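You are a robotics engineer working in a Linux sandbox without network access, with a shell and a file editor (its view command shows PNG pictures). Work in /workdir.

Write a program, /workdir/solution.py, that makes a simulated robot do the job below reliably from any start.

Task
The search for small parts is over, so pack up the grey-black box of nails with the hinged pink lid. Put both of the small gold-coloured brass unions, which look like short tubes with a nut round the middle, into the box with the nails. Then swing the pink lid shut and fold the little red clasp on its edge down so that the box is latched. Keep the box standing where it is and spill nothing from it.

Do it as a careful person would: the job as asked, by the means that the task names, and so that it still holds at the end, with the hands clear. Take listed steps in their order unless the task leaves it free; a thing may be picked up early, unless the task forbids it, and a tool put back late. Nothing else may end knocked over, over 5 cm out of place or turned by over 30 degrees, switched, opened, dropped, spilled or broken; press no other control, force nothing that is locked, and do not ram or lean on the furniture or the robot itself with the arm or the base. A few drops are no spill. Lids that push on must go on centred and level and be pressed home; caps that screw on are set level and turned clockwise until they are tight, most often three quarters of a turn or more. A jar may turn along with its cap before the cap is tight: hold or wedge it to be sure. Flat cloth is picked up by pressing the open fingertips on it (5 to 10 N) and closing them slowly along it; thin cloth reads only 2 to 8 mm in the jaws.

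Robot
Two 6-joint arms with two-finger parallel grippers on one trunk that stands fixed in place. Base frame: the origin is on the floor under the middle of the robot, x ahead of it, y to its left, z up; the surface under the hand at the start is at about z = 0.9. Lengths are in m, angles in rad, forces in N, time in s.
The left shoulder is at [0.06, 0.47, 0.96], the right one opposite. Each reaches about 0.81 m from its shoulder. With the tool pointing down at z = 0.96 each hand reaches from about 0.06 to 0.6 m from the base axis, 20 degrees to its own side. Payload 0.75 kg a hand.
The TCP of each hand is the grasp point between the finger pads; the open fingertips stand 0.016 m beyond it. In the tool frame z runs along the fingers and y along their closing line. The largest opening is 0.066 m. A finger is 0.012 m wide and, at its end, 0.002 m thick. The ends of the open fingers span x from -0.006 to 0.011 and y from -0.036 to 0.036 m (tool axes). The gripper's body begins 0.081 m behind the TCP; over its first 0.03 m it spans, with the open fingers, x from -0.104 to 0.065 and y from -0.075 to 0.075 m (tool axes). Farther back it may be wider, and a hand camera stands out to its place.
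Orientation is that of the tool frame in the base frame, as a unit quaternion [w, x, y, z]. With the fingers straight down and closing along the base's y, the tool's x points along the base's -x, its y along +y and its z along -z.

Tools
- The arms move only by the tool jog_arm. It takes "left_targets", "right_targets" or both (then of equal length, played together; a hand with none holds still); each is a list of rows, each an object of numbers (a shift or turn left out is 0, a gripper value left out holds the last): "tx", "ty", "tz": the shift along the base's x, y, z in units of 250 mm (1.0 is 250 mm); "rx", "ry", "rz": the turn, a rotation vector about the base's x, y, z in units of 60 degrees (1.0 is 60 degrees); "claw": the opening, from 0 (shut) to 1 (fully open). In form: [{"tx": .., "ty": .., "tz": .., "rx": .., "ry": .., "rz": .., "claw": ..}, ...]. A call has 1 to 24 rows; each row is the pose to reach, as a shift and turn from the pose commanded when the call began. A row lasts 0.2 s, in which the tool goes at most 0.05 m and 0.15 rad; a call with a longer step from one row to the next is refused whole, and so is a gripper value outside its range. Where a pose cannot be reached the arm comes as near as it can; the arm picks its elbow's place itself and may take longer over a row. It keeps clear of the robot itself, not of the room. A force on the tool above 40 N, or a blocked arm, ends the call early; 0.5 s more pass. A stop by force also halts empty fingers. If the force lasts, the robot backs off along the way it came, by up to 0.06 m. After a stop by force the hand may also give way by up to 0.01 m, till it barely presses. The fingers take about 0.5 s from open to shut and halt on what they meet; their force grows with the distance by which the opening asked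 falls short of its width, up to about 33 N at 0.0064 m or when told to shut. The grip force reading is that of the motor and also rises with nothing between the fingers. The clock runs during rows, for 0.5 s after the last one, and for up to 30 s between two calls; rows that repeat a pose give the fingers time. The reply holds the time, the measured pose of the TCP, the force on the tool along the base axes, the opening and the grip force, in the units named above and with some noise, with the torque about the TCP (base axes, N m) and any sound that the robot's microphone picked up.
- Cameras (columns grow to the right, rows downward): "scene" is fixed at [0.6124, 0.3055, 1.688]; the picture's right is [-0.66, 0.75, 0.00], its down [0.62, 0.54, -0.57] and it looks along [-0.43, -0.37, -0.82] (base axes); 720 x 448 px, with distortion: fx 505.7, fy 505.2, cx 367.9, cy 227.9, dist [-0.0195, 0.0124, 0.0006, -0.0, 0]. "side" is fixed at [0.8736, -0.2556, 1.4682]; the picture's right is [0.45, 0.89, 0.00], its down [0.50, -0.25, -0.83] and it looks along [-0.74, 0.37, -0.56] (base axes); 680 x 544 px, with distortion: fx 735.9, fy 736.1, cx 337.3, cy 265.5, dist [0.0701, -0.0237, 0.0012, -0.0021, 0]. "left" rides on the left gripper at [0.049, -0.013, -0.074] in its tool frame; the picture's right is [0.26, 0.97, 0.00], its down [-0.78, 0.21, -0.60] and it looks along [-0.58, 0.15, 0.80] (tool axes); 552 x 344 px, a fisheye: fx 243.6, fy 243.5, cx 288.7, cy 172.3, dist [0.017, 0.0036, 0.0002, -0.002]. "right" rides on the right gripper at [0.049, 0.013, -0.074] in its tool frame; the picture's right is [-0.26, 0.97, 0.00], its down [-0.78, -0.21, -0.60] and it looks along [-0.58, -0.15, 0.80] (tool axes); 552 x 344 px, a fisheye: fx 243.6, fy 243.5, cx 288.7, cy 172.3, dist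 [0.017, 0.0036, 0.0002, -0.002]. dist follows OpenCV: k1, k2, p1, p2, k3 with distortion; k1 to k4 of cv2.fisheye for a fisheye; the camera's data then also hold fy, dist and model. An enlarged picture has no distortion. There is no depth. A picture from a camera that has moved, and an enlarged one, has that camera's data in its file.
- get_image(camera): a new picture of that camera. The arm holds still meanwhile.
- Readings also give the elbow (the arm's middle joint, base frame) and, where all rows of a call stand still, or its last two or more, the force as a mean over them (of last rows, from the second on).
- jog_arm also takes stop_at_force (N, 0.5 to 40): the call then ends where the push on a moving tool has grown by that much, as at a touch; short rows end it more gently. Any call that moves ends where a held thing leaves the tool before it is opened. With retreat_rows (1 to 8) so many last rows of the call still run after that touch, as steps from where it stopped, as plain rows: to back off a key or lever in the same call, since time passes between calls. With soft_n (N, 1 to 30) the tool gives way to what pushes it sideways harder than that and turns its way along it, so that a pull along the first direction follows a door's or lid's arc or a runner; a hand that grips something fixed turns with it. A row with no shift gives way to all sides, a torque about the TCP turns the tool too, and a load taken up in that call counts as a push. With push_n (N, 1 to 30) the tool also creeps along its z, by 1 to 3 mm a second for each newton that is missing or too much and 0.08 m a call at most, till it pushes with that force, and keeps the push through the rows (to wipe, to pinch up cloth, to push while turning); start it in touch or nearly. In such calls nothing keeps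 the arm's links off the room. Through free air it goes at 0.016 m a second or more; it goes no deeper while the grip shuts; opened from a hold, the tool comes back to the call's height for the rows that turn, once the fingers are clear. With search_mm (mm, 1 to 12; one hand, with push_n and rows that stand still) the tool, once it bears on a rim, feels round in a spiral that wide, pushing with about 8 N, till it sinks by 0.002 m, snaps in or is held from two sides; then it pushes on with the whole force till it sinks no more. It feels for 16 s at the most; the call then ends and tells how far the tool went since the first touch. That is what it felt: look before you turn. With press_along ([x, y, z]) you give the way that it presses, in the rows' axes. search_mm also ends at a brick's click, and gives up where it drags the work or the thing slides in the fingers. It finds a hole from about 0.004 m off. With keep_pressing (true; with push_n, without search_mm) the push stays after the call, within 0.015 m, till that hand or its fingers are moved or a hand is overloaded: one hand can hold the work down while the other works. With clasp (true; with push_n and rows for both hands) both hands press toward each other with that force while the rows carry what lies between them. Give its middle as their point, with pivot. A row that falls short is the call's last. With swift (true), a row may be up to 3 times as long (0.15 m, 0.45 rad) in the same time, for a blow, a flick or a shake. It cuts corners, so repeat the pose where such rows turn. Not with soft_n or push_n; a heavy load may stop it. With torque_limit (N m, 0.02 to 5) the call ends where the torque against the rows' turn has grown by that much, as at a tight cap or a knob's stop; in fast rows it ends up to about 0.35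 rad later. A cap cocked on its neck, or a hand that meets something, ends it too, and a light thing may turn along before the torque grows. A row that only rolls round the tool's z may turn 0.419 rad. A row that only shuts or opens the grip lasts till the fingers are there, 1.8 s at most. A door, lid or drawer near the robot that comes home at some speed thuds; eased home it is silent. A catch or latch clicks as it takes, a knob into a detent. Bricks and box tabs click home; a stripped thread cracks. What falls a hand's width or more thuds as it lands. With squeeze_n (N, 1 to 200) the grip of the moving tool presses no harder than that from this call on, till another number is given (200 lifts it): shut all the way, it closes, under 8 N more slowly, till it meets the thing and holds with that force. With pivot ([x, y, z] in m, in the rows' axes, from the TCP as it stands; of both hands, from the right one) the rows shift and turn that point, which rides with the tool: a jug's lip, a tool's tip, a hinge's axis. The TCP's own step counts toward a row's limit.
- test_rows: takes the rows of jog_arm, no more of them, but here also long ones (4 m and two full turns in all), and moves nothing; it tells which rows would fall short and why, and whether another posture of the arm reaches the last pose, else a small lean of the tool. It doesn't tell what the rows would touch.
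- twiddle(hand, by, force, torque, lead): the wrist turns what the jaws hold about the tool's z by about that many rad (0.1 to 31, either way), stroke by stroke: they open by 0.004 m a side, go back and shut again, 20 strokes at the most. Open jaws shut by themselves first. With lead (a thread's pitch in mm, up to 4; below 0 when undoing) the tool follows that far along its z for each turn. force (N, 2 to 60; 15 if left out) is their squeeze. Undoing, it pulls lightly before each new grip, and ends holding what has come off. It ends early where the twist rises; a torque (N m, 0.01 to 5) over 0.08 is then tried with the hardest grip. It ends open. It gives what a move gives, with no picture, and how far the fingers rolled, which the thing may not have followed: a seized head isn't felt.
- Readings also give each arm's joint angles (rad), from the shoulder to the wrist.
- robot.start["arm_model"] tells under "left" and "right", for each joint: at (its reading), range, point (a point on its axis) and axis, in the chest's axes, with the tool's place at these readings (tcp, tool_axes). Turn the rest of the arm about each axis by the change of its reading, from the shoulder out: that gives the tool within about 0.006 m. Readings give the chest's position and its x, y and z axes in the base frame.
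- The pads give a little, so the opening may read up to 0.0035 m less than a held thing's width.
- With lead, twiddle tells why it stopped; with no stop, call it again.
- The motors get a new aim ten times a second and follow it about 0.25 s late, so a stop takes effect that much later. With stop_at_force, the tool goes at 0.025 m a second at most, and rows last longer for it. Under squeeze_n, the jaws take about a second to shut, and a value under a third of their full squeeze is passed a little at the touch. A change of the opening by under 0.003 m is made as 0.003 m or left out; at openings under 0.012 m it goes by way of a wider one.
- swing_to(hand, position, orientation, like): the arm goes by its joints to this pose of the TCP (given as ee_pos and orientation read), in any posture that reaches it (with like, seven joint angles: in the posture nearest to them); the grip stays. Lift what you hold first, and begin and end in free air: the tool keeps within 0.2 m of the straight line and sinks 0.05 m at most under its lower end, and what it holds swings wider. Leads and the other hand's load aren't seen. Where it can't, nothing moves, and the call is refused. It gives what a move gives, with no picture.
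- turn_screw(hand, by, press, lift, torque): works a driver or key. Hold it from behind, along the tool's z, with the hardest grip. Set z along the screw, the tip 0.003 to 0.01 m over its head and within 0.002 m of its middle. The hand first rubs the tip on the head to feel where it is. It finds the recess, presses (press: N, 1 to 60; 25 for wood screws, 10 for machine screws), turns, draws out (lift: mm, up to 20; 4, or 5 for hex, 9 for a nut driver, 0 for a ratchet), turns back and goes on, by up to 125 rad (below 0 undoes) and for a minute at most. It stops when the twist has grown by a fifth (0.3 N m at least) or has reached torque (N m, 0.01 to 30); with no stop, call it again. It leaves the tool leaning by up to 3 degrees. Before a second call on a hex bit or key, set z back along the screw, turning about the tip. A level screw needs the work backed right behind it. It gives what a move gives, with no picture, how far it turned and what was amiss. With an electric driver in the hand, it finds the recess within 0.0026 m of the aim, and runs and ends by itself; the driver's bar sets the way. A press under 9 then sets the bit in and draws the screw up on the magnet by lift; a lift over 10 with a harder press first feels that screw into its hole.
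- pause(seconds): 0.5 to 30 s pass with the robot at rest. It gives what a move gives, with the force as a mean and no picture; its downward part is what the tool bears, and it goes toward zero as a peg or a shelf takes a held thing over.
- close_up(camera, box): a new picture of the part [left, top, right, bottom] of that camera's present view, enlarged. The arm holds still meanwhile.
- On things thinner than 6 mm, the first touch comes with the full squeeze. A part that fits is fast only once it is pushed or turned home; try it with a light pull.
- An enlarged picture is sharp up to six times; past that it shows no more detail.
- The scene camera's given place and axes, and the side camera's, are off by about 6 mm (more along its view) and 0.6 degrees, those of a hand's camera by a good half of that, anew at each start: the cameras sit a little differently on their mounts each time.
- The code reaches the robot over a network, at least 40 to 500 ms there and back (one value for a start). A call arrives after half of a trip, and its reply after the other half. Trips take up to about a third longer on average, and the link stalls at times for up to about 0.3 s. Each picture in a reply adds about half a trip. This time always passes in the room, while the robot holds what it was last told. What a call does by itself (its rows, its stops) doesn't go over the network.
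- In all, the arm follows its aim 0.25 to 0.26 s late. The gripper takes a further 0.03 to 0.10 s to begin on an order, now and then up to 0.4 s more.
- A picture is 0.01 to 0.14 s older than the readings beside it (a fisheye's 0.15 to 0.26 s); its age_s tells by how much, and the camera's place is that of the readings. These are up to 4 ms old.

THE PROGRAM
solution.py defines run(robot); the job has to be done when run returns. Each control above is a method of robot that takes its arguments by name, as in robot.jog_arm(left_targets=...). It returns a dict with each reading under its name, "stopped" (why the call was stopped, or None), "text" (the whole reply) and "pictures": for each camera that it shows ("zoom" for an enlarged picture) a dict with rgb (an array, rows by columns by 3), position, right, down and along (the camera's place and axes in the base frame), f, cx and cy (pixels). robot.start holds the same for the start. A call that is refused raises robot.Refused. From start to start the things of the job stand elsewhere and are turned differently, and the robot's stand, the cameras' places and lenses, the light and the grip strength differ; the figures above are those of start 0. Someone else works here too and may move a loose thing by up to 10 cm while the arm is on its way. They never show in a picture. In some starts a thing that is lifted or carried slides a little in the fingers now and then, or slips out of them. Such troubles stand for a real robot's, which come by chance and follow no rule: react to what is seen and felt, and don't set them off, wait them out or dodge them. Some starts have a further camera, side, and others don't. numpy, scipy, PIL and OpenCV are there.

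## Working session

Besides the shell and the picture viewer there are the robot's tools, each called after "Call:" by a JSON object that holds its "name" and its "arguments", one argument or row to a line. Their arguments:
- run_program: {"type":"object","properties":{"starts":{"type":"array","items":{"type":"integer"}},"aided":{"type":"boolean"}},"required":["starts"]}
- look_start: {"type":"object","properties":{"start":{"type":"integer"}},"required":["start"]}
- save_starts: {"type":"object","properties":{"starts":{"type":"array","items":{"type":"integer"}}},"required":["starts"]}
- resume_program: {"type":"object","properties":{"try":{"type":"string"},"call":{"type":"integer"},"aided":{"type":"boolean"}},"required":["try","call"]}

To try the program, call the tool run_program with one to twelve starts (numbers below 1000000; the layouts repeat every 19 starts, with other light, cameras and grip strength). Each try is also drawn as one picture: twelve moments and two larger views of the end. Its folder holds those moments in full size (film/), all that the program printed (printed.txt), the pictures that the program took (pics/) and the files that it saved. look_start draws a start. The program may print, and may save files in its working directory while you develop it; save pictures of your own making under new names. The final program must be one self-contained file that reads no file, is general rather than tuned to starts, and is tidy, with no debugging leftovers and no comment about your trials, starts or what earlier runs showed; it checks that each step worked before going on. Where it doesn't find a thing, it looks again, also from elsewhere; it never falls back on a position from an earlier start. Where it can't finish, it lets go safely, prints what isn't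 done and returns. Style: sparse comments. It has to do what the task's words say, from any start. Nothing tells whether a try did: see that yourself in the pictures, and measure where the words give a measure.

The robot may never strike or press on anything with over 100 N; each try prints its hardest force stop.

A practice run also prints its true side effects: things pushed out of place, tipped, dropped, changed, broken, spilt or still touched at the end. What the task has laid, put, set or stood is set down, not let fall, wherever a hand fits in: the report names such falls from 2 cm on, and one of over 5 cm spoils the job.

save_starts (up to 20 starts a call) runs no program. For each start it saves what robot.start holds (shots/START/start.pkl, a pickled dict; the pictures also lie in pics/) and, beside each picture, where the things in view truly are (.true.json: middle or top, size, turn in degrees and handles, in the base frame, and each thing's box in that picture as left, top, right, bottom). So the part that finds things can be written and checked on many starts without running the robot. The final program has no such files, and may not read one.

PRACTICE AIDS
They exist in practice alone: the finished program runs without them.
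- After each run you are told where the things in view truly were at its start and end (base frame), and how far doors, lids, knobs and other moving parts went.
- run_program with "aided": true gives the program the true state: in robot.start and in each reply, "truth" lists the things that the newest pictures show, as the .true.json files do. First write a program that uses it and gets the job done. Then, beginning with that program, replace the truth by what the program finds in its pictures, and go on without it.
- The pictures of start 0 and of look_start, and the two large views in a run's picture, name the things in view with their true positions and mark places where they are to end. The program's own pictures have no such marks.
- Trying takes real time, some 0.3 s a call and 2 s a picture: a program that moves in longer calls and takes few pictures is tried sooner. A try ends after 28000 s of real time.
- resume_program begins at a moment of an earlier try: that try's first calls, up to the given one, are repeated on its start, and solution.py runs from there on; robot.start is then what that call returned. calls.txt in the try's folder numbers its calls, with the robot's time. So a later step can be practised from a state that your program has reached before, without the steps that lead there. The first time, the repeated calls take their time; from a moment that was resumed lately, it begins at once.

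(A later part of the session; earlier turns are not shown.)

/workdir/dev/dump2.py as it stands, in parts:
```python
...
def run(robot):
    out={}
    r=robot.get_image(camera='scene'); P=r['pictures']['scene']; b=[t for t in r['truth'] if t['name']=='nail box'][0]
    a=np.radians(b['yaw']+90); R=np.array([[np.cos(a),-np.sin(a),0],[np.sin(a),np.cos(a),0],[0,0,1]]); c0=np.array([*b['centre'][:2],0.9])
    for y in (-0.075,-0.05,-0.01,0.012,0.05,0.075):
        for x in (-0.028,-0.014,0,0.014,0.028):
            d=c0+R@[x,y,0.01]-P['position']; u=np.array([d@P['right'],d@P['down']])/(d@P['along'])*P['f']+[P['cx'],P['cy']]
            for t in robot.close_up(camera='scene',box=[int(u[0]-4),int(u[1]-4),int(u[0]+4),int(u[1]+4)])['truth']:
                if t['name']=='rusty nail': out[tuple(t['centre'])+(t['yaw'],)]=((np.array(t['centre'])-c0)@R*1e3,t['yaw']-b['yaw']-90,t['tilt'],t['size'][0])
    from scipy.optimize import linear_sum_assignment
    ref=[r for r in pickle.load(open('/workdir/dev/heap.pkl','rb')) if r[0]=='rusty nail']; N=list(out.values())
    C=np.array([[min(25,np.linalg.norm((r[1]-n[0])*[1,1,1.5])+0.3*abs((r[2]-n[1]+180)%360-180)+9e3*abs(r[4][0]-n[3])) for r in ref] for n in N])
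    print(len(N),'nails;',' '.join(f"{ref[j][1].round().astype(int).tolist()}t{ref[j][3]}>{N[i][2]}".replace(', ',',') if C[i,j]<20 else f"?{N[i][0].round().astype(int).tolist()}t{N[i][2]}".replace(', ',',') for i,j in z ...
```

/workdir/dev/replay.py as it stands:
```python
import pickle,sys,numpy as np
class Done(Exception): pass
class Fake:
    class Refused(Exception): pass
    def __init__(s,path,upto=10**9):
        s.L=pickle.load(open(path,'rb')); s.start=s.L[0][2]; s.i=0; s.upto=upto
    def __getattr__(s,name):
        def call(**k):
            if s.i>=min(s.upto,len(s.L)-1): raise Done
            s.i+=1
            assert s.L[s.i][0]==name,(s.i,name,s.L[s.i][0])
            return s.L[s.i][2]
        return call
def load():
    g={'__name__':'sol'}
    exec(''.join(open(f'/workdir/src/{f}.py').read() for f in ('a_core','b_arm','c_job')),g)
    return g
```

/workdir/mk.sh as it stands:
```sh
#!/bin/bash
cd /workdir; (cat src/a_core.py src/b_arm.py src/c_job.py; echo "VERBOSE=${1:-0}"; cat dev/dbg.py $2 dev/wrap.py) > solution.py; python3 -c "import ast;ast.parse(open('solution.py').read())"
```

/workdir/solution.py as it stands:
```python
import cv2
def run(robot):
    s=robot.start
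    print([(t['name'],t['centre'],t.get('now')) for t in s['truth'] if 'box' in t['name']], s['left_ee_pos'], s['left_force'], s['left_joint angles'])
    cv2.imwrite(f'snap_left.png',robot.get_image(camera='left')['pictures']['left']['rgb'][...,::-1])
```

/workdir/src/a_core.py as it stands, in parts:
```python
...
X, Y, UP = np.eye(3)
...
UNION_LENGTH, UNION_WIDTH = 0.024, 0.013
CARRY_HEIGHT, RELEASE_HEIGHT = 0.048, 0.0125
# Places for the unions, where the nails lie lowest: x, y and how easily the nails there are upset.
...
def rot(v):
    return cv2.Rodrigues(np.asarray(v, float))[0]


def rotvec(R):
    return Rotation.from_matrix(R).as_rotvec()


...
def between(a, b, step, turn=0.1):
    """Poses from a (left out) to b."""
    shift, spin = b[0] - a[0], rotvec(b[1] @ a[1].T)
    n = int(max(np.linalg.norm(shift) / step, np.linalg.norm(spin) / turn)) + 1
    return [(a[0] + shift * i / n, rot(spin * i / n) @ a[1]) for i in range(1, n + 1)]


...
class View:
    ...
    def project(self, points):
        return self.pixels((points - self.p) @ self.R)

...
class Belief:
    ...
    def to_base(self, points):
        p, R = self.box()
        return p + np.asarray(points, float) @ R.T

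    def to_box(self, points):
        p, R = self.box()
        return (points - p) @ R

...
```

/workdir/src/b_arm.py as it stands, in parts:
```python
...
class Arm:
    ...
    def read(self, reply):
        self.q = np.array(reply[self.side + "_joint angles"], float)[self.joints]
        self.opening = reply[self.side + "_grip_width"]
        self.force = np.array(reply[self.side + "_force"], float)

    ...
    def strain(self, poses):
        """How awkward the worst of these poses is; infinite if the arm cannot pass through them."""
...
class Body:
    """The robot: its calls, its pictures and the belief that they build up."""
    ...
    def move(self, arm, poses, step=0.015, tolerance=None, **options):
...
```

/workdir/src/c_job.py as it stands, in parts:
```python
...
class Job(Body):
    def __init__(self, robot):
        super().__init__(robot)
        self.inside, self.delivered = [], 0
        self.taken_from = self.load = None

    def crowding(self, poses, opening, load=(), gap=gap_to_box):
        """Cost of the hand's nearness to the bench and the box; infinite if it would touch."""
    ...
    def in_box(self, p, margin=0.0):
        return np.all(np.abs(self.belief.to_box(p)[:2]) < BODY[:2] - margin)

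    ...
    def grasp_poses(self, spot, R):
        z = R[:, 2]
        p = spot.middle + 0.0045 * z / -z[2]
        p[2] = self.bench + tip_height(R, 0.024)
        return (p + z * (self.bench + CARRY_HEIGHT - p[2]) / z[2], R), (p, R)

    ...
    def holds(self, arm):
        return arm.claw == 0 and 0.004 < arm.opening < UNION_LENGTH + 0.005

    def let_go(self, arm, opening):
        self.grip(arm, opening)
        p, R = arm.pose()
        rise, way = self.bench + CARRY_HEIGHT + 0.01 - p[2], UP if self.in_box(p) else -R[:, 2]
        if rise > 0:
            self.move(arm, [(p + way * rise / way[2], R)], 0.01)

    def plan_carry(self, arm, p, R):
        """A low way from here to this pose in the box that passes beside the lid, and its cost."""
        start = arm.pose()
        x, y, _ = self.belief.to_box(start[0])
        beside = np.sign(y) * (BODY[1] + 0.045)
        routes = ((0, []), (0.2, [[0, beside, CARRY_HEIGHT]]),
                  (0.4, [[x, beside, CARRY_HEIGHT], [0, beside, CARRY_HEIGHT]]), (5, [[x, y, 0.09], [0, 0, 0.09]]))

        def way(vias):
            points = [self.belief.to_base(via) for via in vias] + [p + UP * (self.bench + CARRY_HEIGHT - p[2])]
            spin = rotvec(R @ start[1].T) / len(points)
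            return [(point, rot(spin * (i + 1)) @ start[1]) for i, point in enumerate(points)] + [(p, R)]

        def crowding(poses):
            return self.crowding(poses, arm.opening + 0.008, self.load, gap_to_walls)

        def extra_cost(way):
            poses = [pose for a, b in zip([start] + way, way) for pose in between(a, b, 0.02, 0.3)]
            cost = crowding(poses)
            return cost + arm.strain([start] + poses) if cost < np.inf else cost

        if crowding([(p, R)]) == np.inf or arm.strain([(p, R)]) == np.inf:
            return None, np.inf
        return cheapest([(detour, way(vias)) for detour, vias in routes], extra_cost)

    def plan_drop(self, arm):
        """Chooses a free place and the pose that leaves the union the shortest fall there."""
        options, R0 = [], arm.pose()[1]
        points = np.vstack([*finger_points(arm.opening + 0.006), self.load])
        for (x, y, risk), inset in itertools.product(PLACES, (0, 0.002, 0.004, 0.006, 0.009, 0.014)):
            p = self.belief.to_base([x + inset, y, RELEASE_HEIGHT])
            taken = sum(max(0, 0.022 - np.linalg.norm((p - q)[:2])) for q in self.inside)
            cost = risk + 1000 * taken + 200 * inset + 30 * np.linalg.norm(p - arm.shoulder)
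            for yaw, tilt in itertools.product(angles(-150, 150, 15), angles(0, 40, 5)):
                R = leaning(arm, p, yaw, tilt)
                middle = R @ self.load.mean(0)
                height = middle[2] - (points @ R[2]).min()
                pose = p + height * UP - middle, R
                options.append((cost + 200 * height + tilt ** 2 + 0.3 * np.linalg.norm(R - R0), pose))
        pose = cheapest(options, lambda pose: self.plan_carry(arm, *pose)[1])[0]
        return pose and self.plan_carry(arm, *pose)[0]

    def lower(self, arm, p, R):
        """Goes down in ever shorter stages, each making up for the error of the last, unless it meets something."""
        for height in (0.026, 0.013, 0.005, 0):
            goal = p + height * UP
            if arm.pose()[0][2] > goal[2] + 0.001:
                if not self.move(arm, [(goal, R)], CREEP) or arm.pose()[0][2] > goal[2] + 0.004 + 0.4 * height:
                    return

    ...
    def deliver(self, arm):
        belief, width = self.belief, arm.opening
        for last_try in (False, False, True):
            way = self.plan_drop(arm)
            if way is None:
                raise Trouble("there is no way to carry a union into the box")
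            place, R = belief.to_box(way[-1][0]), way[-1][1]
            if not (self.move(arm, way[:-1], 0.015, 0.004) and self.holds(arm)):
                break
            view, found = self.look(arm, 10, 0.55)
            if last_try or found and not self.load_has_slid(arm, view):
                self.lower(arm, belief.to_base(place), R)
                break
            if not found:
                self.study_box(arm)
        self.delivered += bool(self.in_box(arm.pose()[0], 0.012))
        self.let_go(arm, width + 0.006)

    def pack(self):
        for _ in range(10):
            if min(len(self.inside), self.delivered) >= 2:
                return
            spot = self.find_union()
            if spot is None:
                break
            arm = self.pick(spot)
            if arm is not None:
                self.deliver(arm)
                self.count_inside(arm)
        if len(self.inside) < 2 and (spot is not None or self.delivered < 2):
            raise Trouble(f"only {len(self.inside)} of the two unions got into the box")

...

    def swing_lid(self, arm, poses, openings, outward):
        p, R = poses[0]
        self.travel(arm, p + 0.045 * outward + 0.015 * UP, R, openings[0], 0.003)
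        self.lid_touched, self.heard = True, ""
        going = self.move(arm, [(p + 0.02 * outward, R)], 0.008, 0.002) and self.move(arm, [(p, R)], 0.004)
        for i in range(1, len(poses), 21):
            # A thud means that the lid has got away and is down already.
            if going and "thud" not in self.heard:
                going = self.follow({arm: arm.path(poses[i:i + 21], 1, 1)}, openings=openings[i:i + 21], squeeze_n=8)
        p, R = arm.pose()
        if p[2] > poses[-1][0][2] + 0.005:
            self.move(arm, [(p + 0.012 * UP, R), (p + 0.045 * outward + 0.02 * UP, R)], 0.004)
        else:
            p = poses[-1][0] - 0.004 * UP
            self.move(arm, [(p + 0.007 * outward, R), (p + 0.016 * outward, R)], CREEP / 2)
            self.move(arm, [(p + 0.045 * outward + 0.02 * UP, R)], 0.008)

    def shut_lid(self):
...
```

```bash
cd /workdir && sed -i 's/^with Pool(4).*/__name__="__main__"; one.__module__="__main__"\nwith Pool(2) as P: print("\\n".join(P.map(one,range(209,228))))/' dev/plancarry.py && OMP_NUM_THREADS=1 python3 dev/plancarry.py
```

```text
0 | l U[-22,-37,23] vias0 z48 carry12 3.0s | r U[-22,-70,18] vias0 z48 carry14 1.2s
1 | r U[-22,-70,18] vias0 z48 carry14 1.2s | l U[-22,-37,22] vias0 z48 carry12 2.3s
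2 | l U[-22,-37,22] vias0 z48 carry12 2.3s | r U[-22,-70,18] vias0 z48 carry14 1.1s
3 | r U[-22,-70,18] vias0 z48 carry14 1.4s | l U[-22,-37,22] vias0 z48 carry8 2.1s
4 | l U[-20,-37,24] vias0 z48 carry11 3.5s | r U[-22,-70,18] vias0 z48 carry14 1.2s
5 | r U[-22,-70,18] vias0 z48 carry14 1.6s | l U[-22,-37,23] vias0 z48 carry11 2.0s
6 | l U[-22,-37,23] vias0 z48 carry12 3.0s | r U[-22,-70,19] vias0 z48 carry13 1.1s
7 | r U[-22,-70,18] vias0 z48 carry14 1.7s | l U[-22,-37,21] vias0 z48 carry8 2.0s
8 | l U[-20,-37,24] vias0 z48 carry12 3.7s | r U[-22,-70,18] vias0 z48 carry14 1.2s
9 | r U[-24,-70,18] vias0 z48 carry14 1.3s | l U[-22,-37,23] vias0 z48 carry12 2.1s
10 | l U[-22,-37,22] vias0 z48 carry8 4.0s | r U[-24,-70,18] vias0 z48 carry14 1.1s
11 | r U[-22,-70,18] vias0 z48 carry14 1.8s | l U[-22,-37,23] vias0 z48 carry12 2.1s
12 | l U[-17,-37,23] vias0 z48 carry10 3.5s | r U[-22,-70,18] vias0 z48 carry14 1.5s
13 | r U[-22,-70,18] vias0 z48 carry14 1.4s | l U[-22,-37,23] vias0 z48 carry12 2.0s
14 | l U[-22,-37,23] vias0 z48 carry12 2.6s | r U[-22,-70,18] vias0 z48 carry14 1.0s
15 | r U[-26,-70,21] vias1 z48 carry10 2.7s | l U[-22,-37,22] vias1 z48 carry11 2.1s
16 | l U[-20,-37,23] vias0 z48 carry11 3.3s | r U[-22,-70,18] vias0 z48 carry14 1.1s
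17 | r U[-22,-70,18] vias0 z48 carry14 1.6s | l U[-22,-37,23] vias0 z48 carry11 2.5s
18 | l U[-22,-37,22] vias0 z48 carry8 3.6s | r U[-22,-70,18] vias0 z48 carry14 1.1s
```

```bash
cd /workdir && cp -r src src_bak5 && python3 - <<'E'
p='src/c_job.py'; s=open(p).read()
def rep(a,b):
    global s
    assert s.count(a)==1,(s.count(a),a)
    s=s.replace(a,b)
rep("""        self.inside, self.delivered = [], 0
""","""        self.inside, self.laid = [], []
""")
rep("""        routes = ((0, []), (0.2, [[0, beside, CARRY_HEIGHT]]),
                  (0.4, [[x, beside, CARRY_HEIGHT], [0, beside, CARRY_HEIGHT]]), (5, [[x, y, 0.09], [0, 0, 0.09]]))
""","""        routes = ((0, []), (0.1, [[0, beside, CARRY_HEIGHT]]),
                  (0.2, [[x, beside, CARRY_HEIGHT], [0, beside, CARRY_HEIGHT]]), (5, [[x, y, 0.09], [0, 0, 0.09]]))
""")
rep("""        def crowding(poses):
            return self.crowding(poses, arm.opening + 0.008, self.load, gap_to_walls)

        def extra_cost(way):
            poses = [pose for a, b in zip([start] + way, way) for pose in between(a, b, 0.02, 0.3)]
            cost = crowding(poses)
            return cost + arm.strain([start] + poses) if cost < np.inf else cost

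        if crowding([(p, R)]) == np.inf or arm.strain([(p, R)]) == np.inf:
""","""        def crowding_inside(poses):
            return self.crowding(poses, arm.opening + 0.008, self.load, gap_to_walls)

        def extra_cost(way):
            legs = [between(a, b, 0.02, 0.3) for a, b in zip([start] + way, way)]
            cost = sum(self.crowding(leg, arm.opening, self.load) for leg in legs[:-1]) + crowding_inside(legs[-1])
            return cost + arm.strain(sum(legs, [start])) if cost < np.inf else cost

        if crowding_inside([(p, R)]) == np.inf or arm.strain([(p, R)]) == np.inf:
""")
rep("""for q in self.inside)
            cost = risk""","""for q in self.inside + self.laid)
            cost = risk""")
rep("""    def lower(self, arm, p, R):""","""    def carry(self, arm, way):
        \"\"\"Goes in short stages, so that the hand keeps its height. Tells whether it arrived with its load.\"\"\"
        stages = [pose for a, b in zip([arm.pose()] + way, way) for pose in between(a, b, 0.05, 0.5)]
        return all(self.move(arm, [pose], 0.012, 0.004 if pose is stages[-1] else None) and self.holds(arm)
                   for pose in stages)

    def lower(self, arm, p, R):""")
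rep("""            if not (self.move(arm, way[:-1], 0.015, 0.004) and self.holds(arm)):
""","""            if not self.carry(arm, way[:-1]):
""")
rep("""        self.delivered += bool(self.in_box(arm.pose()[0], 0.012))
""","""        if self.in_box(arm.pose()[0], 0.012):
            self.laid.append(arm.pose()[0])
""")
rep("min(len(self.inside), self.delivered)","min(len(self.inside), len(self.laid))")
rep("(spot is not None or self.delivered < 2)","(spot is not None or len(self.laid) < 2)")
open(p,'w').write(s)
E
grep -n delivered src/*.py dev/dbg.py dev/wrap.py; OMP_NUM_THREADS=1 python3 dev/plancarry.py
```

```text
0 | l U[-22,-37,23] vias0 z48 carry12 3.7s | r U[-22,-70,18] vias0 z48 carry14 1.2s
1 | r U[-22,-70,18] vias0 z48 carry14 1.2s | l U[-22,-37,22] vias0 z48 carry12 2.6s
2 | l U[-22,-37,22] vias0 z48 carry12 2.9s | r U[-22,-70,18] vias0 z48 carry14 1.2s
3 | r U[-22,-70,18] vias0 z48 carry14 1.4s | l U[-22,-37,22] vias1 z48 carry11 2.8s
4 | l U[-20,-37,24] vias0 z48 carry11 3.6s | r U[-22,-70,18] vias0 z48 carry14 1.2s
5 | r U[-22,-70,18] vias0 z48 carry14 1.6s | l U[-22,-37,23] vias0 z48 carry11 2.7s
6 | l U[-22,-37,23] vias0 z48 carry12 3.7s | r U[-22,-70,19] vias0 z48 carry13 1.1s
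7 | r U[-22,-70,18] vias0 z48 carry14 1.6s | l U[-22,-37,21] vias1 z48 carry11 2.5s
8 | l U[-20,-37,24] vias0 z48 carry12 4.4s | r U[-22,-70,18] vias0 z48 carry14 1.1s
9 | r U[-24,-70,18] vias0 z48 carry14 1.4s | l U[-22,-37,23] vias0 z48 carry12 2.6s
10 | l U[-22,-37,22] vias1 z48 carry9 4.2s | r U[-24,-70,18] vias0 z48 carry14 1.1s
11 | r U[-22,-70,18] vias0 z48 carry14 1.8s | l U[-22,-37,23] vias0 z48 carry12 2.6s
12 | l U[-17,-37,23] vias0 z48 carry10 4.5s | r U[-22,-70,18] vias0 z48 carry14 1.5s
13 | r U[-22,-70,18] vias0 z48 carry14 1.4s | l U[-22,-37,23] vias0 z48 carry12 2.4s
14 | l U[-22,-37,23] vias0 z48 carry12 3.0s | r U[-22,-70,18] vias0 z48 carry14 1.0s
15 | r U[-26,-70,21] vias1 z48 carry10 3.8s | l U[-22,-37,22] vias1 z48 carry11 2.6s
16 | l U[-20,-37,23] vias0 z48 carry11 3.1s | r U[-22,-70,18] vias0 z48 carry14 1.0s
17 | r U[-22,-70,18] vias0 z48 carry14 1.5s | l U[-22,-37,23] vias0 z48 carry11 3.1s
18 | l U[-22,-37,22] vias0 z48 carry8 3.6s | r U[-22,-70,18] vias0 z48 carry14 1.1s
```

```bash
cd /workdir && python3 - <<'E'
p='src/c_job.py'; s=open(p).read()
def rep(a,b):
    global s
    assert s.count(a)==1,(s.count(a),a)
    s=s.replace(a,b)
rep("return (p + z * (self.bench + CARRY_HEIGHT - p[2]) / z[2], R), (p, R)","return (p + z * (self.bench + CARRY_HEIGHT - spot.middle[2]) / z[2], R), (p, R)")
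rep("self.bench + CARRY_HEIGHT + 0.01 - p[2]","self.bench + CARRY_HEIGHT + 0.004 - p[2]")
rep("""        start = arm.pose()
        x, y, _ = self.belief.to_box(start[0])
""","""        start, middle = arm.pose(), self.load.mean(0)
        x, y, _ = self.belief.to_box(start[0])
""")
rep("""            points = [self.belief.to_base(via) for via in vias] + [p + UP * (self.bench + CARRY_HEIGHT - p[2])]
            spin = rotvec(R @ start[1].T) / len(points)
            return [(point, rot(spin * (i + 1)) @ start[1]) for i, point in enumerate(points)] + [(p, R)]
""","""            points = self.belief.to_base(vias + [[*self.belief.to_box(p + R @ middle)[:2], CARRY_HEIGHT]])
            spin = rotvec(R @ start[1].T) / len(points)
            turns = [rot(spin * (i + 1)) @ start[1] for i in range(len(points))]
            return [(point - turn @ middle, turn) for point, turn in zip(points, turns)] + [(p, R)]
""")
rep("[[x, y, 0.09], [0, 0, 0.09]]","[[x, y, 0.095], [0, 0, 0.095]]")
open(p,'w').write(s)
p='src/a_core.py'; s=open(p).read()
rep("CARRY_HEIGHT, RELEASE_HEIGHT = 0.048, 0.0125","CARRY_HEIGHT, RELEASE_HEIGHT = 0.054, 0.0125  # of a held union's middle, and of its underside")
open(p,'w').write(s)
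E
OMP_NUM_THREADS=1 python3 dev/plancarry.py; cat > dev/o_carry.py <<'E'
_oc=Job.carry
def _carry(s,arm,way):
    out=[]; om=s.move
    def mv(a,poses,*k,**kw):
        r=om(a,poses,*k,**kw); T=s.robot.log[-1][2].get('truth',[]); p,R=a.pose()
        U=[t for t in T if 'union' in t['name']]; u=min(U,key=lambda t:np.linalg.norm(t['centre']-p),default=None)
        out.append(f"{(p-poses[-1][0])[2]*1e3:.0f}/"+(f"{(u['centre'][2]-0.9)*1e3:.0f}" if u else '?')); return r
    s.move=mv
    b=lambda:[t['centre'][:2] for t in s.robot.log[-1][2].get('truth',[]) if t['name']=='nail box']
    r=_oc(s,arm,way); del s.move
    print('   carry',arm.side[0],len(way),r,' '.join(out),b()); return r
Job.carry=_carry
E
./mk.sh -1 dev/o_carry.py
```

```text
0 | l U[-22,-37,23] vias0 z49 carry12 3.6s | r U[-22,-70,18] vias0 z48 carry14 1.2s
1 | r U[-22,-70,18] vias0 z48 carry14 1.2s | l U[-22,-37,22] vias0 z49 carry13 2.7s
2 | l U[-22,-37,22] vias0 z50 carry14 2.6s | r U[-22,-70,18] vias0 z48 carry14 1.1s
3 | r U[-22,-70,18] vias0 z48 carry14 1.4s | l U[-22,-37,22] vias1 z49 carry12 2.4s
4 | l U[-20,-37,24] vias0 z49 carry12 3.5s | r U[-22,-70,18] vias0 z48 carry14 1.1s
5 | r U[-22,-70,18] vias0 z48 carry14 1.4s | l U[-22,-37,23] vias0 z49 carry12 2.2s
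6 | l U[-22,-37,23] vias0 z49 carry12 3.4s | r U[-22,-70,19] vias0 z49 carry14 1.0s
7 | r U[-22,-70,18] vias0 z48 carry14 1.5s | l U[-22,-37,21] vias1 z50 carry13 2.1s
8 | l U[-20,-37,24] vias0 z49 carry12 4.1s | r U[-22,-70,18] vias0 z48 carry14 1.1s
9 | r U[-24,-70,18] vias0 z48 carry14 1.3s | l U[-22,-37,23] vias0 z49 carry13 2.5s
10 | l U[-22,-37,22] vias1 z51 carry12 3.9s | r U[-24,-70,18] vias0 z48 carry14 1.0s
11 | r U[-22,-70,18] vias0 z48 carry14 1.7s | l U[-22,-37,23] vias0 z49 carry12 2.4s
12 | l U[-17,-37,23] vias0 z50 carry12 4.1s | r U[-22,-70,18] vias0 z48 carry14 1.4s
13 | r U[-22,-70,18] vias0 z48 carry14 1.5s | l U[-22,-37,23] vias0 z49 carry13 2.5s
14 | l U[-22,-37,23] vias0 z49 carry13 3.2s | r U[-22,-70,18] vias0 z48 carry14 1.1s
15 | r U[-26,-70,21] vias1 z49 carry12 3.5s | l U[-22,-37,22] vias1 z50 carry13 2.2s
16 | l U[-20,-37,23] vias0 z50 carry13 3.4s | r U[-22,-70,18] vias0 z48 carry14 1.2s
17 | r U[-22,-70,18] vias0 z48 carry14 1.6s | l U[-22,-37,23] vias0 z49 carry12 3.3s
18 | l U[-22,-37,22] vias0 z51 carry11 3.9s | r U[-22,-70,18] vias0 z48 carry14 1.2s
```

Call:
{"name": "run_program", "arguments": {
  "starts": [1006,162,164,155],
  "aided": true
}}

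```text
start 1006: the program ran to its end; ended at 237 s after 129 calls; force stops 0; side effects: none; picture: runs/064_start1006/film.png
truly, at the start (base frame, m): brass union middle [0.543, 0.136, 0.906], turned 24.0 degrees; nail box middle [0.408, -0.08, 0.917], turned -90.0 degrees; brass union middle [0.441, -0.314, 0.906], turned -34.0 degrees; nail box lid middle [0.504, -0.08, 0.935], turned to 166.0 degrees (shut 0.0, open 166.0); nail box clasp middle [0.557, -0.08, 0.953], turned to 60.0 degrees (shut 0.0, open 60.0); rusty nail middle [0.389, -0.016, 0.914], turned -65.0 degrees; rusty nail middle [0.393, -0.025, 0.917], turned -128.0 degrees; rusty nail middle [0.378, -0.018, 0.906], turned -88.0 degrees; rusty nail middle [0.388, -0.02, 0.909], turned -124.0 degrees; rusty nail middle [0.409, -0.017, 0.916], turned 45.0 degrees; rusty nail middle [0.389, -0.02, 0.906], turned 93.0 degrees; rusty nail middle [0.402, -0.021, 0.913], turned 120.0 degrees; rusty nail middle [0.399, -0.021, 0.91], turned 67.0 degrees; rusty nail middle [0.382, -0.143, 0.906], turned -87.0 degrees; rusty nail middle [0.398, -0.023, 0.906], turned -85.0 degrees; rusty nail middle [0.393, -0.146, 0.91], turned -120.0 degrees
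truly, at the end (base frame, m): brass union middle [0.392, -0.119, 0.914], turned -35.0 degrees; nail box middle [0.413, -0.082, 0.917], turned -92.0 degrees; brass union middle [0.385, -0.152, 0.915], turned 6.0 degrees; nail box lid middle [0.414, -0.082, 0.946], turned to -0.0 degrees (shut 0.0, open 166.0); nail box clasp middle [0.367, -0.081, 0.933], turned to -0.0 degrees (shut 0.0, open 60.0); vice jaw middle [0.284, -0.7, 0.97], slid to 0.0 (shut 0.0, open 0.08); rusty nail middle [0.397, -0.149, 0.91], turned -120.0 degrees; rusty nail middle [0.413, -0.151, 0.912], turned 111.0 degrees; rusty nail middle [0.395, -0.146, 0.906], turned 90.0 degrees; rusty nail middle [0.385, -0.145, 0.906], turned -88.0 degrees; vice screw bar middle [0.21, -0.7, 0.946], turned to 0.0 degrees (shut 0.0, open 200.0); rusty nail middle [0.428, -0.148, 0.912], turned 95.0 degrees; rusty nail middle [0.418, -0.145, 0.912], turned -72.0 degrees; rusty nail middle [0.41, -0.139, 0.909], turned 72.0 degrees; rusty nail middle [0.414, -0.143, 0.909], turned -108.0 degrees; rusty nail middle [0.4, -0.138, 0.906], turned -84.0 degrees
truly, parts that move: nail box lid turns from 0 (shut) to 166 (open) degrees: 166 at the start, -0 to 166 on the way, -0 at the end; nail box clasp turns from 0 (shut) to 60 (open) degrees: 60 at the start, -0 to 60 on the way, -0 at the end; vice jaw slides from 0 (shut) to 80 (open) mm: 0 at the start, 0 to 0 on the way, 0 at the end; vice screw bar turns from 0 (shut) to 200 (open) degrees: 0 at the start, 0 to 0 on the way, 0 at the end
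   carry r 1 True -0/57 -1/56 -0/55 -1/53 [[0.408, -0.08]]
[43] let_go r w0.0126 at [-22.3 -69.7  11.6] tilt 0 [([135, 216, 6], 24), ([-19, -71, 18], 179)] -> [([135, 216, 6], 24), ([-24, -71, 16], 179)]
   carry l 2 True 3/55 1/54 3/57 -2/52 -2/53 -3/53 -2/54 [[0.408, -0.08]]
   slid [-3.3  0.   2.3]
   carry l 1 True -1/54 [[0.408, -0.08]]
[85] let_go l w0.0129 at [-18.2 -37.4  22.2] tilt 35 [([-14, -38, 25], 154), ([-24, -71, 16], 179)] -> [([-20, -38, 15], 147), ([-25, -71, 15], 7)]
   >> 99 ['heard: thud']
   >> 120 ['heard: click']
[128] clasp_angle 2
Both unions are in the box, and the box is shut and latched.

start 162: the program ran to its end; ended at 268 s after 137 calls; force stops 0; side effects: none; picture: runs/064_start162/film.png
truly, at the start (base frame, m): brass union middle [0.556, 0.176, 0.906], turned 77.0 degrees; nail box middle [0.409, -0.08, 0.917], turned -90.0 degrees; brass union middle [0.463, -0.251, 0.906], turned 51.0 degrees; nail box lid middle [0.504, -0.08, 0.935], turned to 166.0 degrees (shut 0.0, open 166.0); nail box clasp middle [0.557, -0.08, 0.953], turned to 60.0 degrees (shut 0.0, open 60.0); rusty nail middle [0.382, -0.143, 0.906], turned -87.0 degrees; rusty nail middle [0.393, -0.146, 0.91], turned -120.0 degrees; rusty nail middle [0.391, -0.144, 0.906], turned 91.0 degrees; rusty nail middle [0.387, -0.129, 0.91], turned -128.0 degrees; rusty nail middle [0.407, -0.145, 0.913], turned 116.0 degrees; rusty nail middle [0.405, -0.136, 0.909], turned 67.0 degrees; rusty nail middle [0.397, -0.136, 0.906], turned -82.0 degrees; rusty nail middle [0.402, -0.14, 0.906], turned -84.0 degrees; rusty nail middle [0.414, -0.142, 0.913], turned -69.0 degrees; rusty nail middle [0.411, -0.141, 0.91], turned -104.0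 degrees; rusty nail middle [0.425, -0.145, 0.912], turned 96.0 degrees
truly, at the end (base frame, m): brass union middle [0.396, -0.118, 0.915], turned 4.0 degrees; nail box middle [0.414, -0.081, 0.917], turned -92.0 degrees; brass union middle [0.386, -0.152, 0.915], turned 9.0 degrees; nail box lid middle [0.415, -0.081, 0.946], turned to -0.0 degrees (shut 0.0, open 166.0); nail box clasp middle [0.367, -0.08, 0.933], turned to -0.0 degrees (shut 0.0, open 60.0); vice jaw middle [0.285, -0.7, 0.97], slid to 0.0 (shut 0.0, open 0.08); rusty nail middle [0.397, -0.146, 0.909], turned -120.0 degrees; rusty nail middle [0.395, -0.144, 0.906], turned 89.0 degrees; rusty nail middle [0.384, -0.143, 0.906], turned -85.0 degrees; rusty nail middle [0.41, -0.146, 0.912], turned 115.0 degrees; vice screw bar middle [0.21, -0.7, 0.946], turned to 0.0 degrees (shut 0.0, open 200.0); rusty nail middle [0.418, -0.145, 0.912], turned -69.0 degrees; rusty nail middle [0.428, -0.147, 0.912], turned 95.0 degrees; rusty nail middle [0.405, -0.141, 0.906], turned -86.0 degrees; rusty nail middle [0.409, -0.137, 0.909], turned 68.0 degrees; rusty nail middle [0.414, -0.142, 0.909], turned -107.0 degrees
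truly, parts that move: nail box lid turns from 0 (shut) to 166 (open) degrees: 166 at the start, -0 to 166 on the way, -0 at the end; nail box clasp turns from 0 (shut) to 60 (open) degrees: 60 at the start, -0 to 60 on the way, -0 at the end; vice jaw slides from 0 (shut) to 80 (open) mm: 0 at the start, 0 to 0 on the way, 0 at the end; vice screw bar turns from 0 (shut) to 200 (open) degrees: 0 at the start, 0 to 0 on the way, 0 at the end
   carry r 1 True 1/55 2/56 -1/54 [[0.409, -0.08]]
[43] let_go r w0.013 at [-24.3 -70.8  12.7] tilt 0 [([147, 256, 6], 77), ([-23, -72, 19], 179)] -> [([147, 256, 6], 77), ([-26, -71, 15], 8)]
   carry l 2 True -1/53 1/55 2/56 -1/53 1/55 -1/52 -2/52 -1/53 -4/49 [[0.409, -0.08]]
   slid [-4.2 -1.1  2.4]
   carry l 1 True 3/55 0/52 1/54 -1/52 -5/48 -3/50 2/53 [[0.409, -0.08]]
   slid [ 3.4  0.9 -1.9]
   carry l 1 True 0/48 [[0.409, -0.08]]
[90] let_go l w0.013 at [-14.6 -38.5  22. ] tilt 35 [([-19, -38, 19], 13), ([-25, -71, 15], 8)] -> [([-15, -38, 16], 3), ([-25, -71, 15], 9)]
   >> 105 ['heard: thud']
   N 120 [21,-2,16] t12>13 dy-7
   N 126 [7,6,15] t13>22 dy0
   >> 129 ['heard: click']
[136] clasp_angle 1
Both unions are in the box, and the box is shut and latched.

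start 164: the program ran to its end; ended at 218 s after 117 calls; force stops 0; side effects: nail tipped; picture: runs/064_start164/film.png
truly, at the start (base frame, m): brass union middle [0.276, 0.006, 0.906], turned 150.0 degrees; nail box middle [0.358, -0.08, 0.917], turned -90.0 degrees; brass union middle [0.407, -0.321, 0.906], turned 112.0 degrees; nail box lid middle [0.454, -0.08, 0.935], turned to 166.0 degrees (shut 0.0, open 166.0); nail box clasp middle [0.507, -0.08, 0.953], turned to 60.0 degrees (shut 0.0, open 60.0); rusty nail middle [0.357, -0.145, 0.913], turned 116.0 degrees; rusty nail middle [0.343, -0.146, 0.91], turned -120.0 degrees; rusty nail middle [0.375, -0.145, 0.912], turned 96.0 degrees; rusty nail middle [0.364, -0.142, 0.913], turned -69.0 degrees; rusty nail middle [0.341, -0.144, 0.906], turned 91.0 degrees; rusty nail middle [0.332, -0.143, 0.906], turned -87.0 degrees; rusty nail middle [0.383, -0.146, 0.913], turned -130.0 degrees; rusty nail middle [0.361, -0.141, 0.91], turned -104.0 degrees; rusty nail middle [0.355, -0.136, 0.909], turned 67.0 degrees; rusty nail middle [0.361, -0.142, 0.906], turned 95.0 degrees; rusty nail middle [0.351, -0.14, 0.906], turned -84.0 degrees
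truly, at the end (base frame, m): brass union middle [0.347, -0.119, 0.915], turned 177.0 degrees; nail box middle [0.363, -0.081, 0.917], turned -92.0 degrees; brass union middle [0.336, -0.151, 0.915], turned 8.0 degrees; nail box lid middle [0.364, -0.081, 0.946], turned to -0.0 degrees (shut 0.0, open 166.0); nail box clasp middle [0.317, -0.08, 0.933], turned to -0.0 degrees (shut 0.0, open 60.0); rusty nail middle [0.36, -0.147, 0.912], turned 116.0 degrees; rusty nail middle [0.346, -0.147, 0.91], turned -120.0 degrees; rusty nail middle [0.345, -0.144, 0.906], turned 90.0 degrees; rusty nail middle [0.335, -0.143, 0.906], turned -87.0 degrees; rusty nail middle [0.378, -0.147, 0.912], turned 95.0 degrees; rusty nail middle [0.368, -0.144, 0.912], turned -72.0 degrees; vice jaw middle [0.234, -0.7, 0.97], slid to 0.0 (shut 0.0, open 0.08); rusty nail middle [0.364, -0.142, 0.909], turned -107.0 degrees; rusty nail middle [0.387, -0.148, 0.913], turned -128.0 degrees; rusty nail middle [0.358, -0.137, 0.909], turned 66.0 degrees; rusty nail middle [0.355, -0.141, 0.906], turned -86.0 degrees
truly, parts that move: nail box lid turns from 0 (shut) to 166 (open) degrees: 166 at the start, -0 to 166 on the way, -0 at the end; nail box clasp turns from 0 (shut) to 60 (open) degrees: 60 at the start, -0 to 60 on the way, -0 at the end; vice jaw slides from 0 (shut) to 80 (open) mm: 0 at the start, 0 to 0 on the way, 0 at the end
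   carry r 1 True -2/54 -1/54 0/55 1/55 [[0.358, -0.08]]
[42] let_go r w0.013 at [-22.4 -70.   12.4] tilt 0 [([-82, 86, 6], 150), ([-20, -70, 20], 3)] -> [([-82, 86, 6], 150), ([-24, -70, 16], 6)]
   carry l 1 True 1/55 -1/55 -3/55 -2/56 [[0.358, -0.08]]
[73] let_go l w0.013 at [-15.7 -39.6  18.1] tilt 35 [([-12, -38, 25], 162), ([-24, -70, 16], 6)] -> [([-15, -39, 16], 175), ([-25, -70, 15], 8)]
   >> 87 ['heard: thud']
   N 94 [7,6,15] t13>36 dy4
   N 96 [21,-2,16] t12>63 dy-4
   N 107 [-5,-3,12] t4>2 dy5
   N 108 [-19,3,10] t12>19 dy5 [-5,-3,12] t4>38 dy4 [7,6,15] t13>62 dy0
   >> 108 ['heard: click']
[116] clasp_angle 1
Both unions are in the box, and the box is shut and latched.

start 155: the program ran to its end; ended at 236 s after 118 calls; force stops 0; side effects: none; picture: runs/064_start155/film.png
truly, at the start (base frame, m): brass union middle [0.476, 0.153, 0.906], turned 37.0 degrees; nail box middle [0.359, -0.03, 0.917], turned -90.0 degrees; brass union middle [0.324, -0.199, 0.906], turned -114.0 degrees; nail box lid middle [0.454, -0.03, 0.935], turned to 166.0 degrees (shut 0.0, open 166.0); nail box clasp middle [0.507, -0.03, 0.953], turned to 60.0 degrees (shut 0.0, open 60.0); rusty nail middle [0.357, -0.095, 0.913], turned 116.0 degrees; rusty nail middle [0.343, -0.096, 0.91], turned -120.0 degrees; rusty nail middle [0.341, -0.094, 0.906], turned 91.0 degrees; rusty nail middle [0.332, -0.093, 0.906], turned -87.0 degrees; rusty nail middle [0.364, -0.092, 0.913], turned -69.0 degrees; rusty nail middle [0.339, 0.034, 0.914], turned -65.0 degrees; rusty nail middle [0.375, -0.095, 0.912], turned 96.0 degrees; rusty nail middle [0.343, 0.025, 0.917], turned -128.0 degrees; rusty nail middle [0.355, -0.086, 0.909], turned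 67.0 degrees; rusty nail middle [0.361, -0.091, 0.91], turned -104.0 degrees; rusty nail middle [0.337, -0.079, 0.91], turned -128.0 degrees
truly, at the end (base frame, m): brass union middle [0.335, -0.067, 0.913], turned -9.0 degrees; nail box middle [0.362, -0.031, 0.917], turned -91.0 degrees; brass union middle [0.335, -0.101, 0.915], turned -165.0 degrees; nail box lid middle [0.363, -0.031, 0.946], turned to -0.0 degrees (shut 0.0, open 166.0); nail box clasp middle [0.316, -0.03, 0.933], turned to -0.0 degrees (shut 0.0, open 60.0); vice jaw middle [0.234, -0.65, 0.97], slid to 0.0 (shut 0.0, open 0.08); vice screw bar middle [0.16, -0.65, 0.946], turned to 0.0 degrees (shut 0.0, open 200.0); rusty nail middle [0.359, -0.096, 0.912], turned 116.0 degrees; rusty nail middle [0.346, -0.097, 0.909], turned -118.0 degrees; rusty nail middle [0.344, -0.094, 0.906], turned 90.0 degrees; rusty nail middle [0.336, -0.095, 0.906], turned -87.0 degrees; rusty nail middle [0.377, -0.097, 0.912], turned 96.0 degrees; rusty nail middle [0.366, -0.093, 0.912], turned -68.0 degrees; rusty nail middle [0.364, -0.093, 0.906], turned 93.0 degrees; rusty nail middle [0.386, -0.098, 0.913], turned -127.0 degrees; rusty nail middle [0.363, -0.092, 0.909], turned -106.0 degrees
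truly, parts that move: nail box lid turns from 0 (shut) to 166 (open) degrees: 166 at the start, -0 to 166 on the way, -0 at the end; nail box clasp turns from 0 (shut) to 60 (open) degrees: 60 at the start, -0 to 60 on the way, -0 at the end; vice jaw slides from 0 (shut) to 80 (open) mm: 0 at the start, 0 to 0 on the way, 0 at the end; vice screw bar turns from 0 (shut) to 200 (open) degrees: 0 at the start, 0 to 0 on the way, 0 at the end
   carry r 1 True -3/53 -0/56 -1/55 [[0.359, -0.03]]
[41] let_go r w0.0129 at [-22.1 -70.   12.4] tilt 0 [([117, 183, 6], 37), ([-20, -71, 21], 9)] -> [([117, 183, 6], 37), ([-25, -70, 15], 11)]
   carry l 2 True 0/53 1/56 2/58 -2/55 -1/55 -3/54 -2/55 [[0.359, -0.03]]
[73] let_go l w0.0129 at [-23.3 -39.6  16.4] tilt 20 [([-23, -37, 25], 176), ([-25, -70, 15], 11)] -> [([-27, -37, 13], 173), ([-26, -71, 15], 16)]
   >> 87 ['heard: thud']
   LOOK FAILED l False [(62, 68, 0.1), (104, 136, 0.9)] box [350.7 -25.8 902.1] 0.0
   >> 110 ['heard: click']
[117] clasp_angle 1
Both unions are in the box, and the box is shut and latched.
```

```bash
cd /workdir && cat > dev/roll.py <<'E'
import pickle,sys,glob,numpy as np,cv2
H=[r for r in pickle.load(open('dev/heap.pkl','rb')) if r[0]=='rusty nail']
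def track(run):
    L=pickle.load(open(f'{run}/log.pkl','rb')); ref=[[r[1]/1e3,r[2],r[3],r[4][0]] for r in H]; seq={}; ev=[]; box=[]
    for i,(n,k,r) in enumerate(L):
        if 'thud' in r.get('text','') and i: ev.append(('thud',i))
        if 'heard: click' in r.get('text','') and i: ev.append(('click',i))
        T=r.get('truth',[]); b=[t for t in T if t['name']=='nail box']
        if not b: continue
        b=b[0]; R=cv2.Rodrigues(np.array([0,0,np.radians(b['yaw']+90)]))[0]
        for t in T:
            if t['name']!='rusty nail': continue
            p=(np.array(t['centre'])-[*b['centre'][:2],0.9])@R; yaw=t['yaw']-b['yaw']-90
            d=lambda r:np.linalg.norm((r[0]-p)*[1,1,2])+3e-4*abs((r[1]-yaw+180)%360-180)+abs(r[3]-t['size'][0])*9
            j=min(range(len(ref)),key=lambda j:d(ref[j]))
            if d(ref[j])>0.012: continue
            ref[j][0],ref[j][1]=p,yaw; seq.setdefault(j,{})[i]=t['tilt']
    return L,seq,ev
if __name__=='__main__':
  for run in sys.argv[1:]:
    L,seq,ev=track(run); print(run[5:],ev,len(L)-1)
    for j,s in seq.items():
        if H[j][3]>20 or max(abs(v-H[j][3]) for v in s.values())<14: continue
        out=[]; last=H[j][3]; li=0
        for i,v in s.items():
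            if abs(v-last)>=4: out.append(f"{'' if li==i-1 else str(li)+'..'}{i}:{v}"); last=v
            li=i
        print('   ',np.round(H[j][1]).astype(int).tolist(),H[j][3],' '.join(out),f'end {li}:{v}')
E
python3 dev/roll.py runs/064_* runs/054_* runs/053_* runs/058*
```

```text
064_start1006 [('thud', 99), ('click', 120)] 129
    [-1, 6, 16] 18 85..106:68 114:73 116:55 end 128:52
064_start155 [('thud', 87), ('click', 110)] 118
    [-1, 6, 16] 18 65..93:61 106:55 end 117:53
064_start162 [('thud', 105), ('click', 129)] 137
064_start164 [('thud', 87), ('click', 108)] 117
    [-5, -3, 12] 4 103:0 108:38 end 116:37
    [7, 6, 15] 13 65..94:36 108:62 end 116:61
    [-14, -5, 9] 8 109:12 111:29 end 116:29
    [21, -2, 16] 12 45..96:63 96..108:59 end 116:60
054_start115 [('thud', 82), ('click', 106)] 114
054_start116 [('thud', 84), ('click', 107)] 115
    [-5, -3, 12] 4 38:34 end 111:33
    [-9, -2, 9] 3 38:52 38..91:46 end 111:45
    [21, -2, 16] 12 0..91:62 end 93:62
054_start121 [('thud', 81), ('click', 101)] 109
    [-17, -3, 13] 6 39..88:11 100:25 end 108:24
    [-14, -5, 9] 8 95:12 100:25 end 108:24
    [-9, -2, 9] 3 38:43 39..88:75 end 89:75
    [-1, 6, 16] 18 0..39:102 end 108:100
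    [7, 6, 15] 13 0..88:35 102:31 end 108:31
    [21, -2, 16] 12 0..97:60 end 101:60
054_start129 [('thud', 91), ('click', 113)] 121
054_start145 [('thud', 82), ('click', 102)] 110
    [-1, 6, 16] 18 70..89:61 98:56 end 109:55
054_start148 [('thud', 89), ('click', 107)] 115
    [-1, -65, 13] 4 69:20 72:24 76..95:41 95..115:36 end 115:36
053_start114 [('thud', 101), ('click', 126)] 134
053_start122 [('thud', 91), ('click', 113)] 121
    [-1, 6, 16] 18 73..98:61 107:55 end 120:53
053_start124 [('thud', 81), ('click', 103)] 111
053_start126 [('thud', 83), ('click', 103)] 111
053_start129 [('thud', 92), ('click', 114)] 122
    [-1, 6, 16] 18 0..81:150 83..95:142 108:138 110:134 end 121:134
    [7, 6, 15] 13 0..99:34 end 121:33
    [21, -2, 16] 12 0..100:58 end 101:58
053_start130 [('thud', 87), ('click', 113)] 121
    [-1, 6, 16] 18 34..100:60 108:55 end 117:54
058_start1006 [('thud', 88), ('click', 106)] 114
    [-1, 6, 16] 18 65..95:67 104:81 end 113:79
```

```bash
cd /workdir && ls runs/064_*/state_shut* && cat > dev/o_watch.py <<'E'
_H=[r for r in _pk.load(open('/workdir/dev/heap.pkl','rb')) if r[0]=='rusty nail']
_W={j:[r[1]/1e3,r[2],r[4][0],None] for j,r in enumerate(_H)}
def watch(job,tag=''):
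    rb=job.robot._r; v=View(job.robot.start['pictures']['scene']); T=[]
    lid=[t['now'] for t in job.robot.log[-1][2].get('truth',[]) if t['name'] in('nail box lid','nail box clasp')]
    for x in (-0.012,0.018):
        c=v.project(job.belief.to_base([x,0.002,0.014])); h=5
        T+=rb.close_up(camera='scene',box=[int(c[0]-h),int(c[1]-h),int(c[0]+h),int(c[1]+h)])['truth']
    b=[t for t in T+job.robot.log[-1][2].get('truth',[]) if t['name']=='nail box']
    if not b: print('nobox'); return
    b=b[0]; R=rot(UP*np.radians(b['yaw']+90)); out=[]
    for t in T:
        if t['name']!='rusty nail': continue
        p=(np.array(t['centre'])-[*b['centre'][:2],0.9])@R; yaw=t['yaw']-b['yaw']-90
        d=lambda r:np.linalg.norm((r[0]-p)*[1,1,2])+3e-4*abs((r[1]-yaw+180)%360-180)+abs(r[2]-t['size'][0])*9
        j=min(_W,key=lambda j:d(_W[j])); w=_W[j]
        if d(w)>0.012: continue
        w[0],w[1]=p,yaw; last=_H[j][3] if w[3] is None else w[3]
        if abs(t['tilt']-last)>=3: out.append(f"{np.round(_H[j][1]).astype(int).tolist()}:{last}>{t['tilt']}".replace(' ','')); w[3]=t['tilt']
    print(' W',len(job.robot.log)-1,tag,lid,[round(1e3*c) for c in b['centre'][:2]],'n',sum(t['name']=='rusty nail' for t in T),*out)
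_ot=Body.take
WATCH=[False]
def _take(s,reply):
    r=_ot(s,reply)
    if WATCH[0]: watch(s)
    return r
Body.take=_take
def _on(name):
    old=getattr(Job,name)
    def new(s,*a):
        WATCH[0]=True
        try: return old(s,*a)
        finally: WATCH[0]=False
    setattr(Job,name,new)
_on('swing_lid')
_nails=lambda i,T:None
def stage(job):
    job.shut_lid(); watch(job,'end')
E
echo "STATE='$(ls /workdir/runs/064_start164/state_shut*)'" > /tmp/st.py; cat dev/o_watch.py /tmp/st.py > /tmp/o.py; ./mk.sh -1 /tmp/o.py; cat /tmp/st.py
```

```text
runs/064_start1006/state_shut_lid_88.pkl
runs/064_start155/state_shut_lid_76.pkl
runs/064_start162/state_shut_lid_94.pkl
runs/064_start164/state_shut_lid_76.pkl
STATE='/workdir/runs/064_start164/state_shut_lid_76.pkl'
```

Call:
{"name": "resume_program", "arguments": {
  "try": "064_start164",
  "call": 76,
  "aided": true
}}

```text
start 164: the program crashed; ended at 125 s after 0 calls; force stops 0; side effects: none; picture: runs/065_start164/film.png
truly, at the start (base frame, m): brass union middle [0.276, 0.006, 0.906], turned 150.0 degrees; nail box middle [0.358, -0.08, 0.917], turned -90.0 degrees; brass union middle [0.407, -0.321, 0.906], turned 112.0 degrees; nail box lid middle [0.454, -0.08, 0.935], turned to 166.0 degrees (shut 0.0, open 166.0); nail box clasp middle [0.507, -0.08, 0.953], turned to 60.0 degrees (shut 0.0, open 60.0); rusty nail middle [0.357, -0.145, 0.913], turned 116.0 degrees; rusty nail middle [0.343, -0.146, 0.91], turned -120.0 degrees; rusty nail middle [0.375, -0.145, 0.912], turned 96.0 degrees; rusty nail middle [0.364, -0.142, 0.913], turned -69.0 degrees; rusty nail middle [0.341, -0.144, 0.906], turned 91.0 degrees; rusty nail middle [0.332, -0.143, 0.906], turned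 -87.0 degrees; rusty nail middle [0.383, -0.146, 0.913], turned -130.0 degrees; rusty nail middle [0.361, -0.141, 0.91], turned -104.0 degrees; rusty nail middle [0.355, -0.136, 0.909], turned 67.0 degrees; rusty nail middle [0.361, -0.142, 0.906], turned 95.0 degrees; rusty nail middle [0.351, -0.14, 0.906], turned -84.0 degrees
truly, at the end (base frame, m): brass union middle [0.343, -0.119, 0.916], turned 175.0 degrees; nail box middle [0.358, -0.08, 0.917], turned -90.0 degrees; brass union middle [0.333, -0.15, 0.915], turned 8.0 degrees; nail box lid middle [0.454, -0.08, 0.935], turned to 166.0 degrees (shut 0.0, open 166.0); nail box clasp middle [0.507, -0.08, 0.953], turned to 60.0 degrees (shut 0.0, open 60.0); rusty nail middle [0.343, -0.025, 0.917], turned -128.0 degrees; rusty nail middle [0.339, -0.016, 0.914], turned -65.0 degrees; rusty nail middle [0.359, -0.017, 0.916], turned 45.0 degrees; rusty nail middle [0.352, -0.02, 0.913], turned 120.0 degrees; rusty nail middle [0.338, -0.02, 0.909], turned -124.0 degrees; rusty nail middle [0.349, -0.021, 0.91], turned 67.0 degrees; blue plastic disc middle [0.365, -0.063, 0.918], turned -82.0 degrees; rusty nail middle [0.328, -0.018, 0.906], turned -88.0 degrees; rusty nail middle [0.366, -0.023, 0.913], turned -77.0 degrees; rusty nail middle [0.339, -0.02, 0.906], turned 93.0 degrees; rusty nail middle [0.374, -0.021, 0.916], turned -141.0 degrees
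truly, parts that move: nail box lid turns from 0 (shut) to 166 (open) degrees: 166 at the start, 166 to 166 on the way, 166 at the end; nail box clasp turns from 0 (shut) to 60 (open) degrees: 60 at the start, 60 to 60 on the way, 60 at the end; vice jaw slides from 0 (shut) to 80 (open) mm: 0 at the start, 0 to 0 on the way, 0 at the end
Traceback (most recent call last):
  File "solution.py", line 1277, in <module>
    _H=[r for r in _pk.load(open('/workdir/dev/heap.pkl','rb')) if r[0]=='rusty nail']
                   ^^^
NameError: name '_pk' is not defined
```

```bash
cd /workdir && sed -i '1i import pickle as _pk' dev/o_watch.py && cat dev/o_watch.py /tmp/st.py > /tmp/o.py; ./mk.sh -1 /tmp/o.py; python3 -c "exec(open('solution.py').read())" && echo fine
```

```text
fine
```

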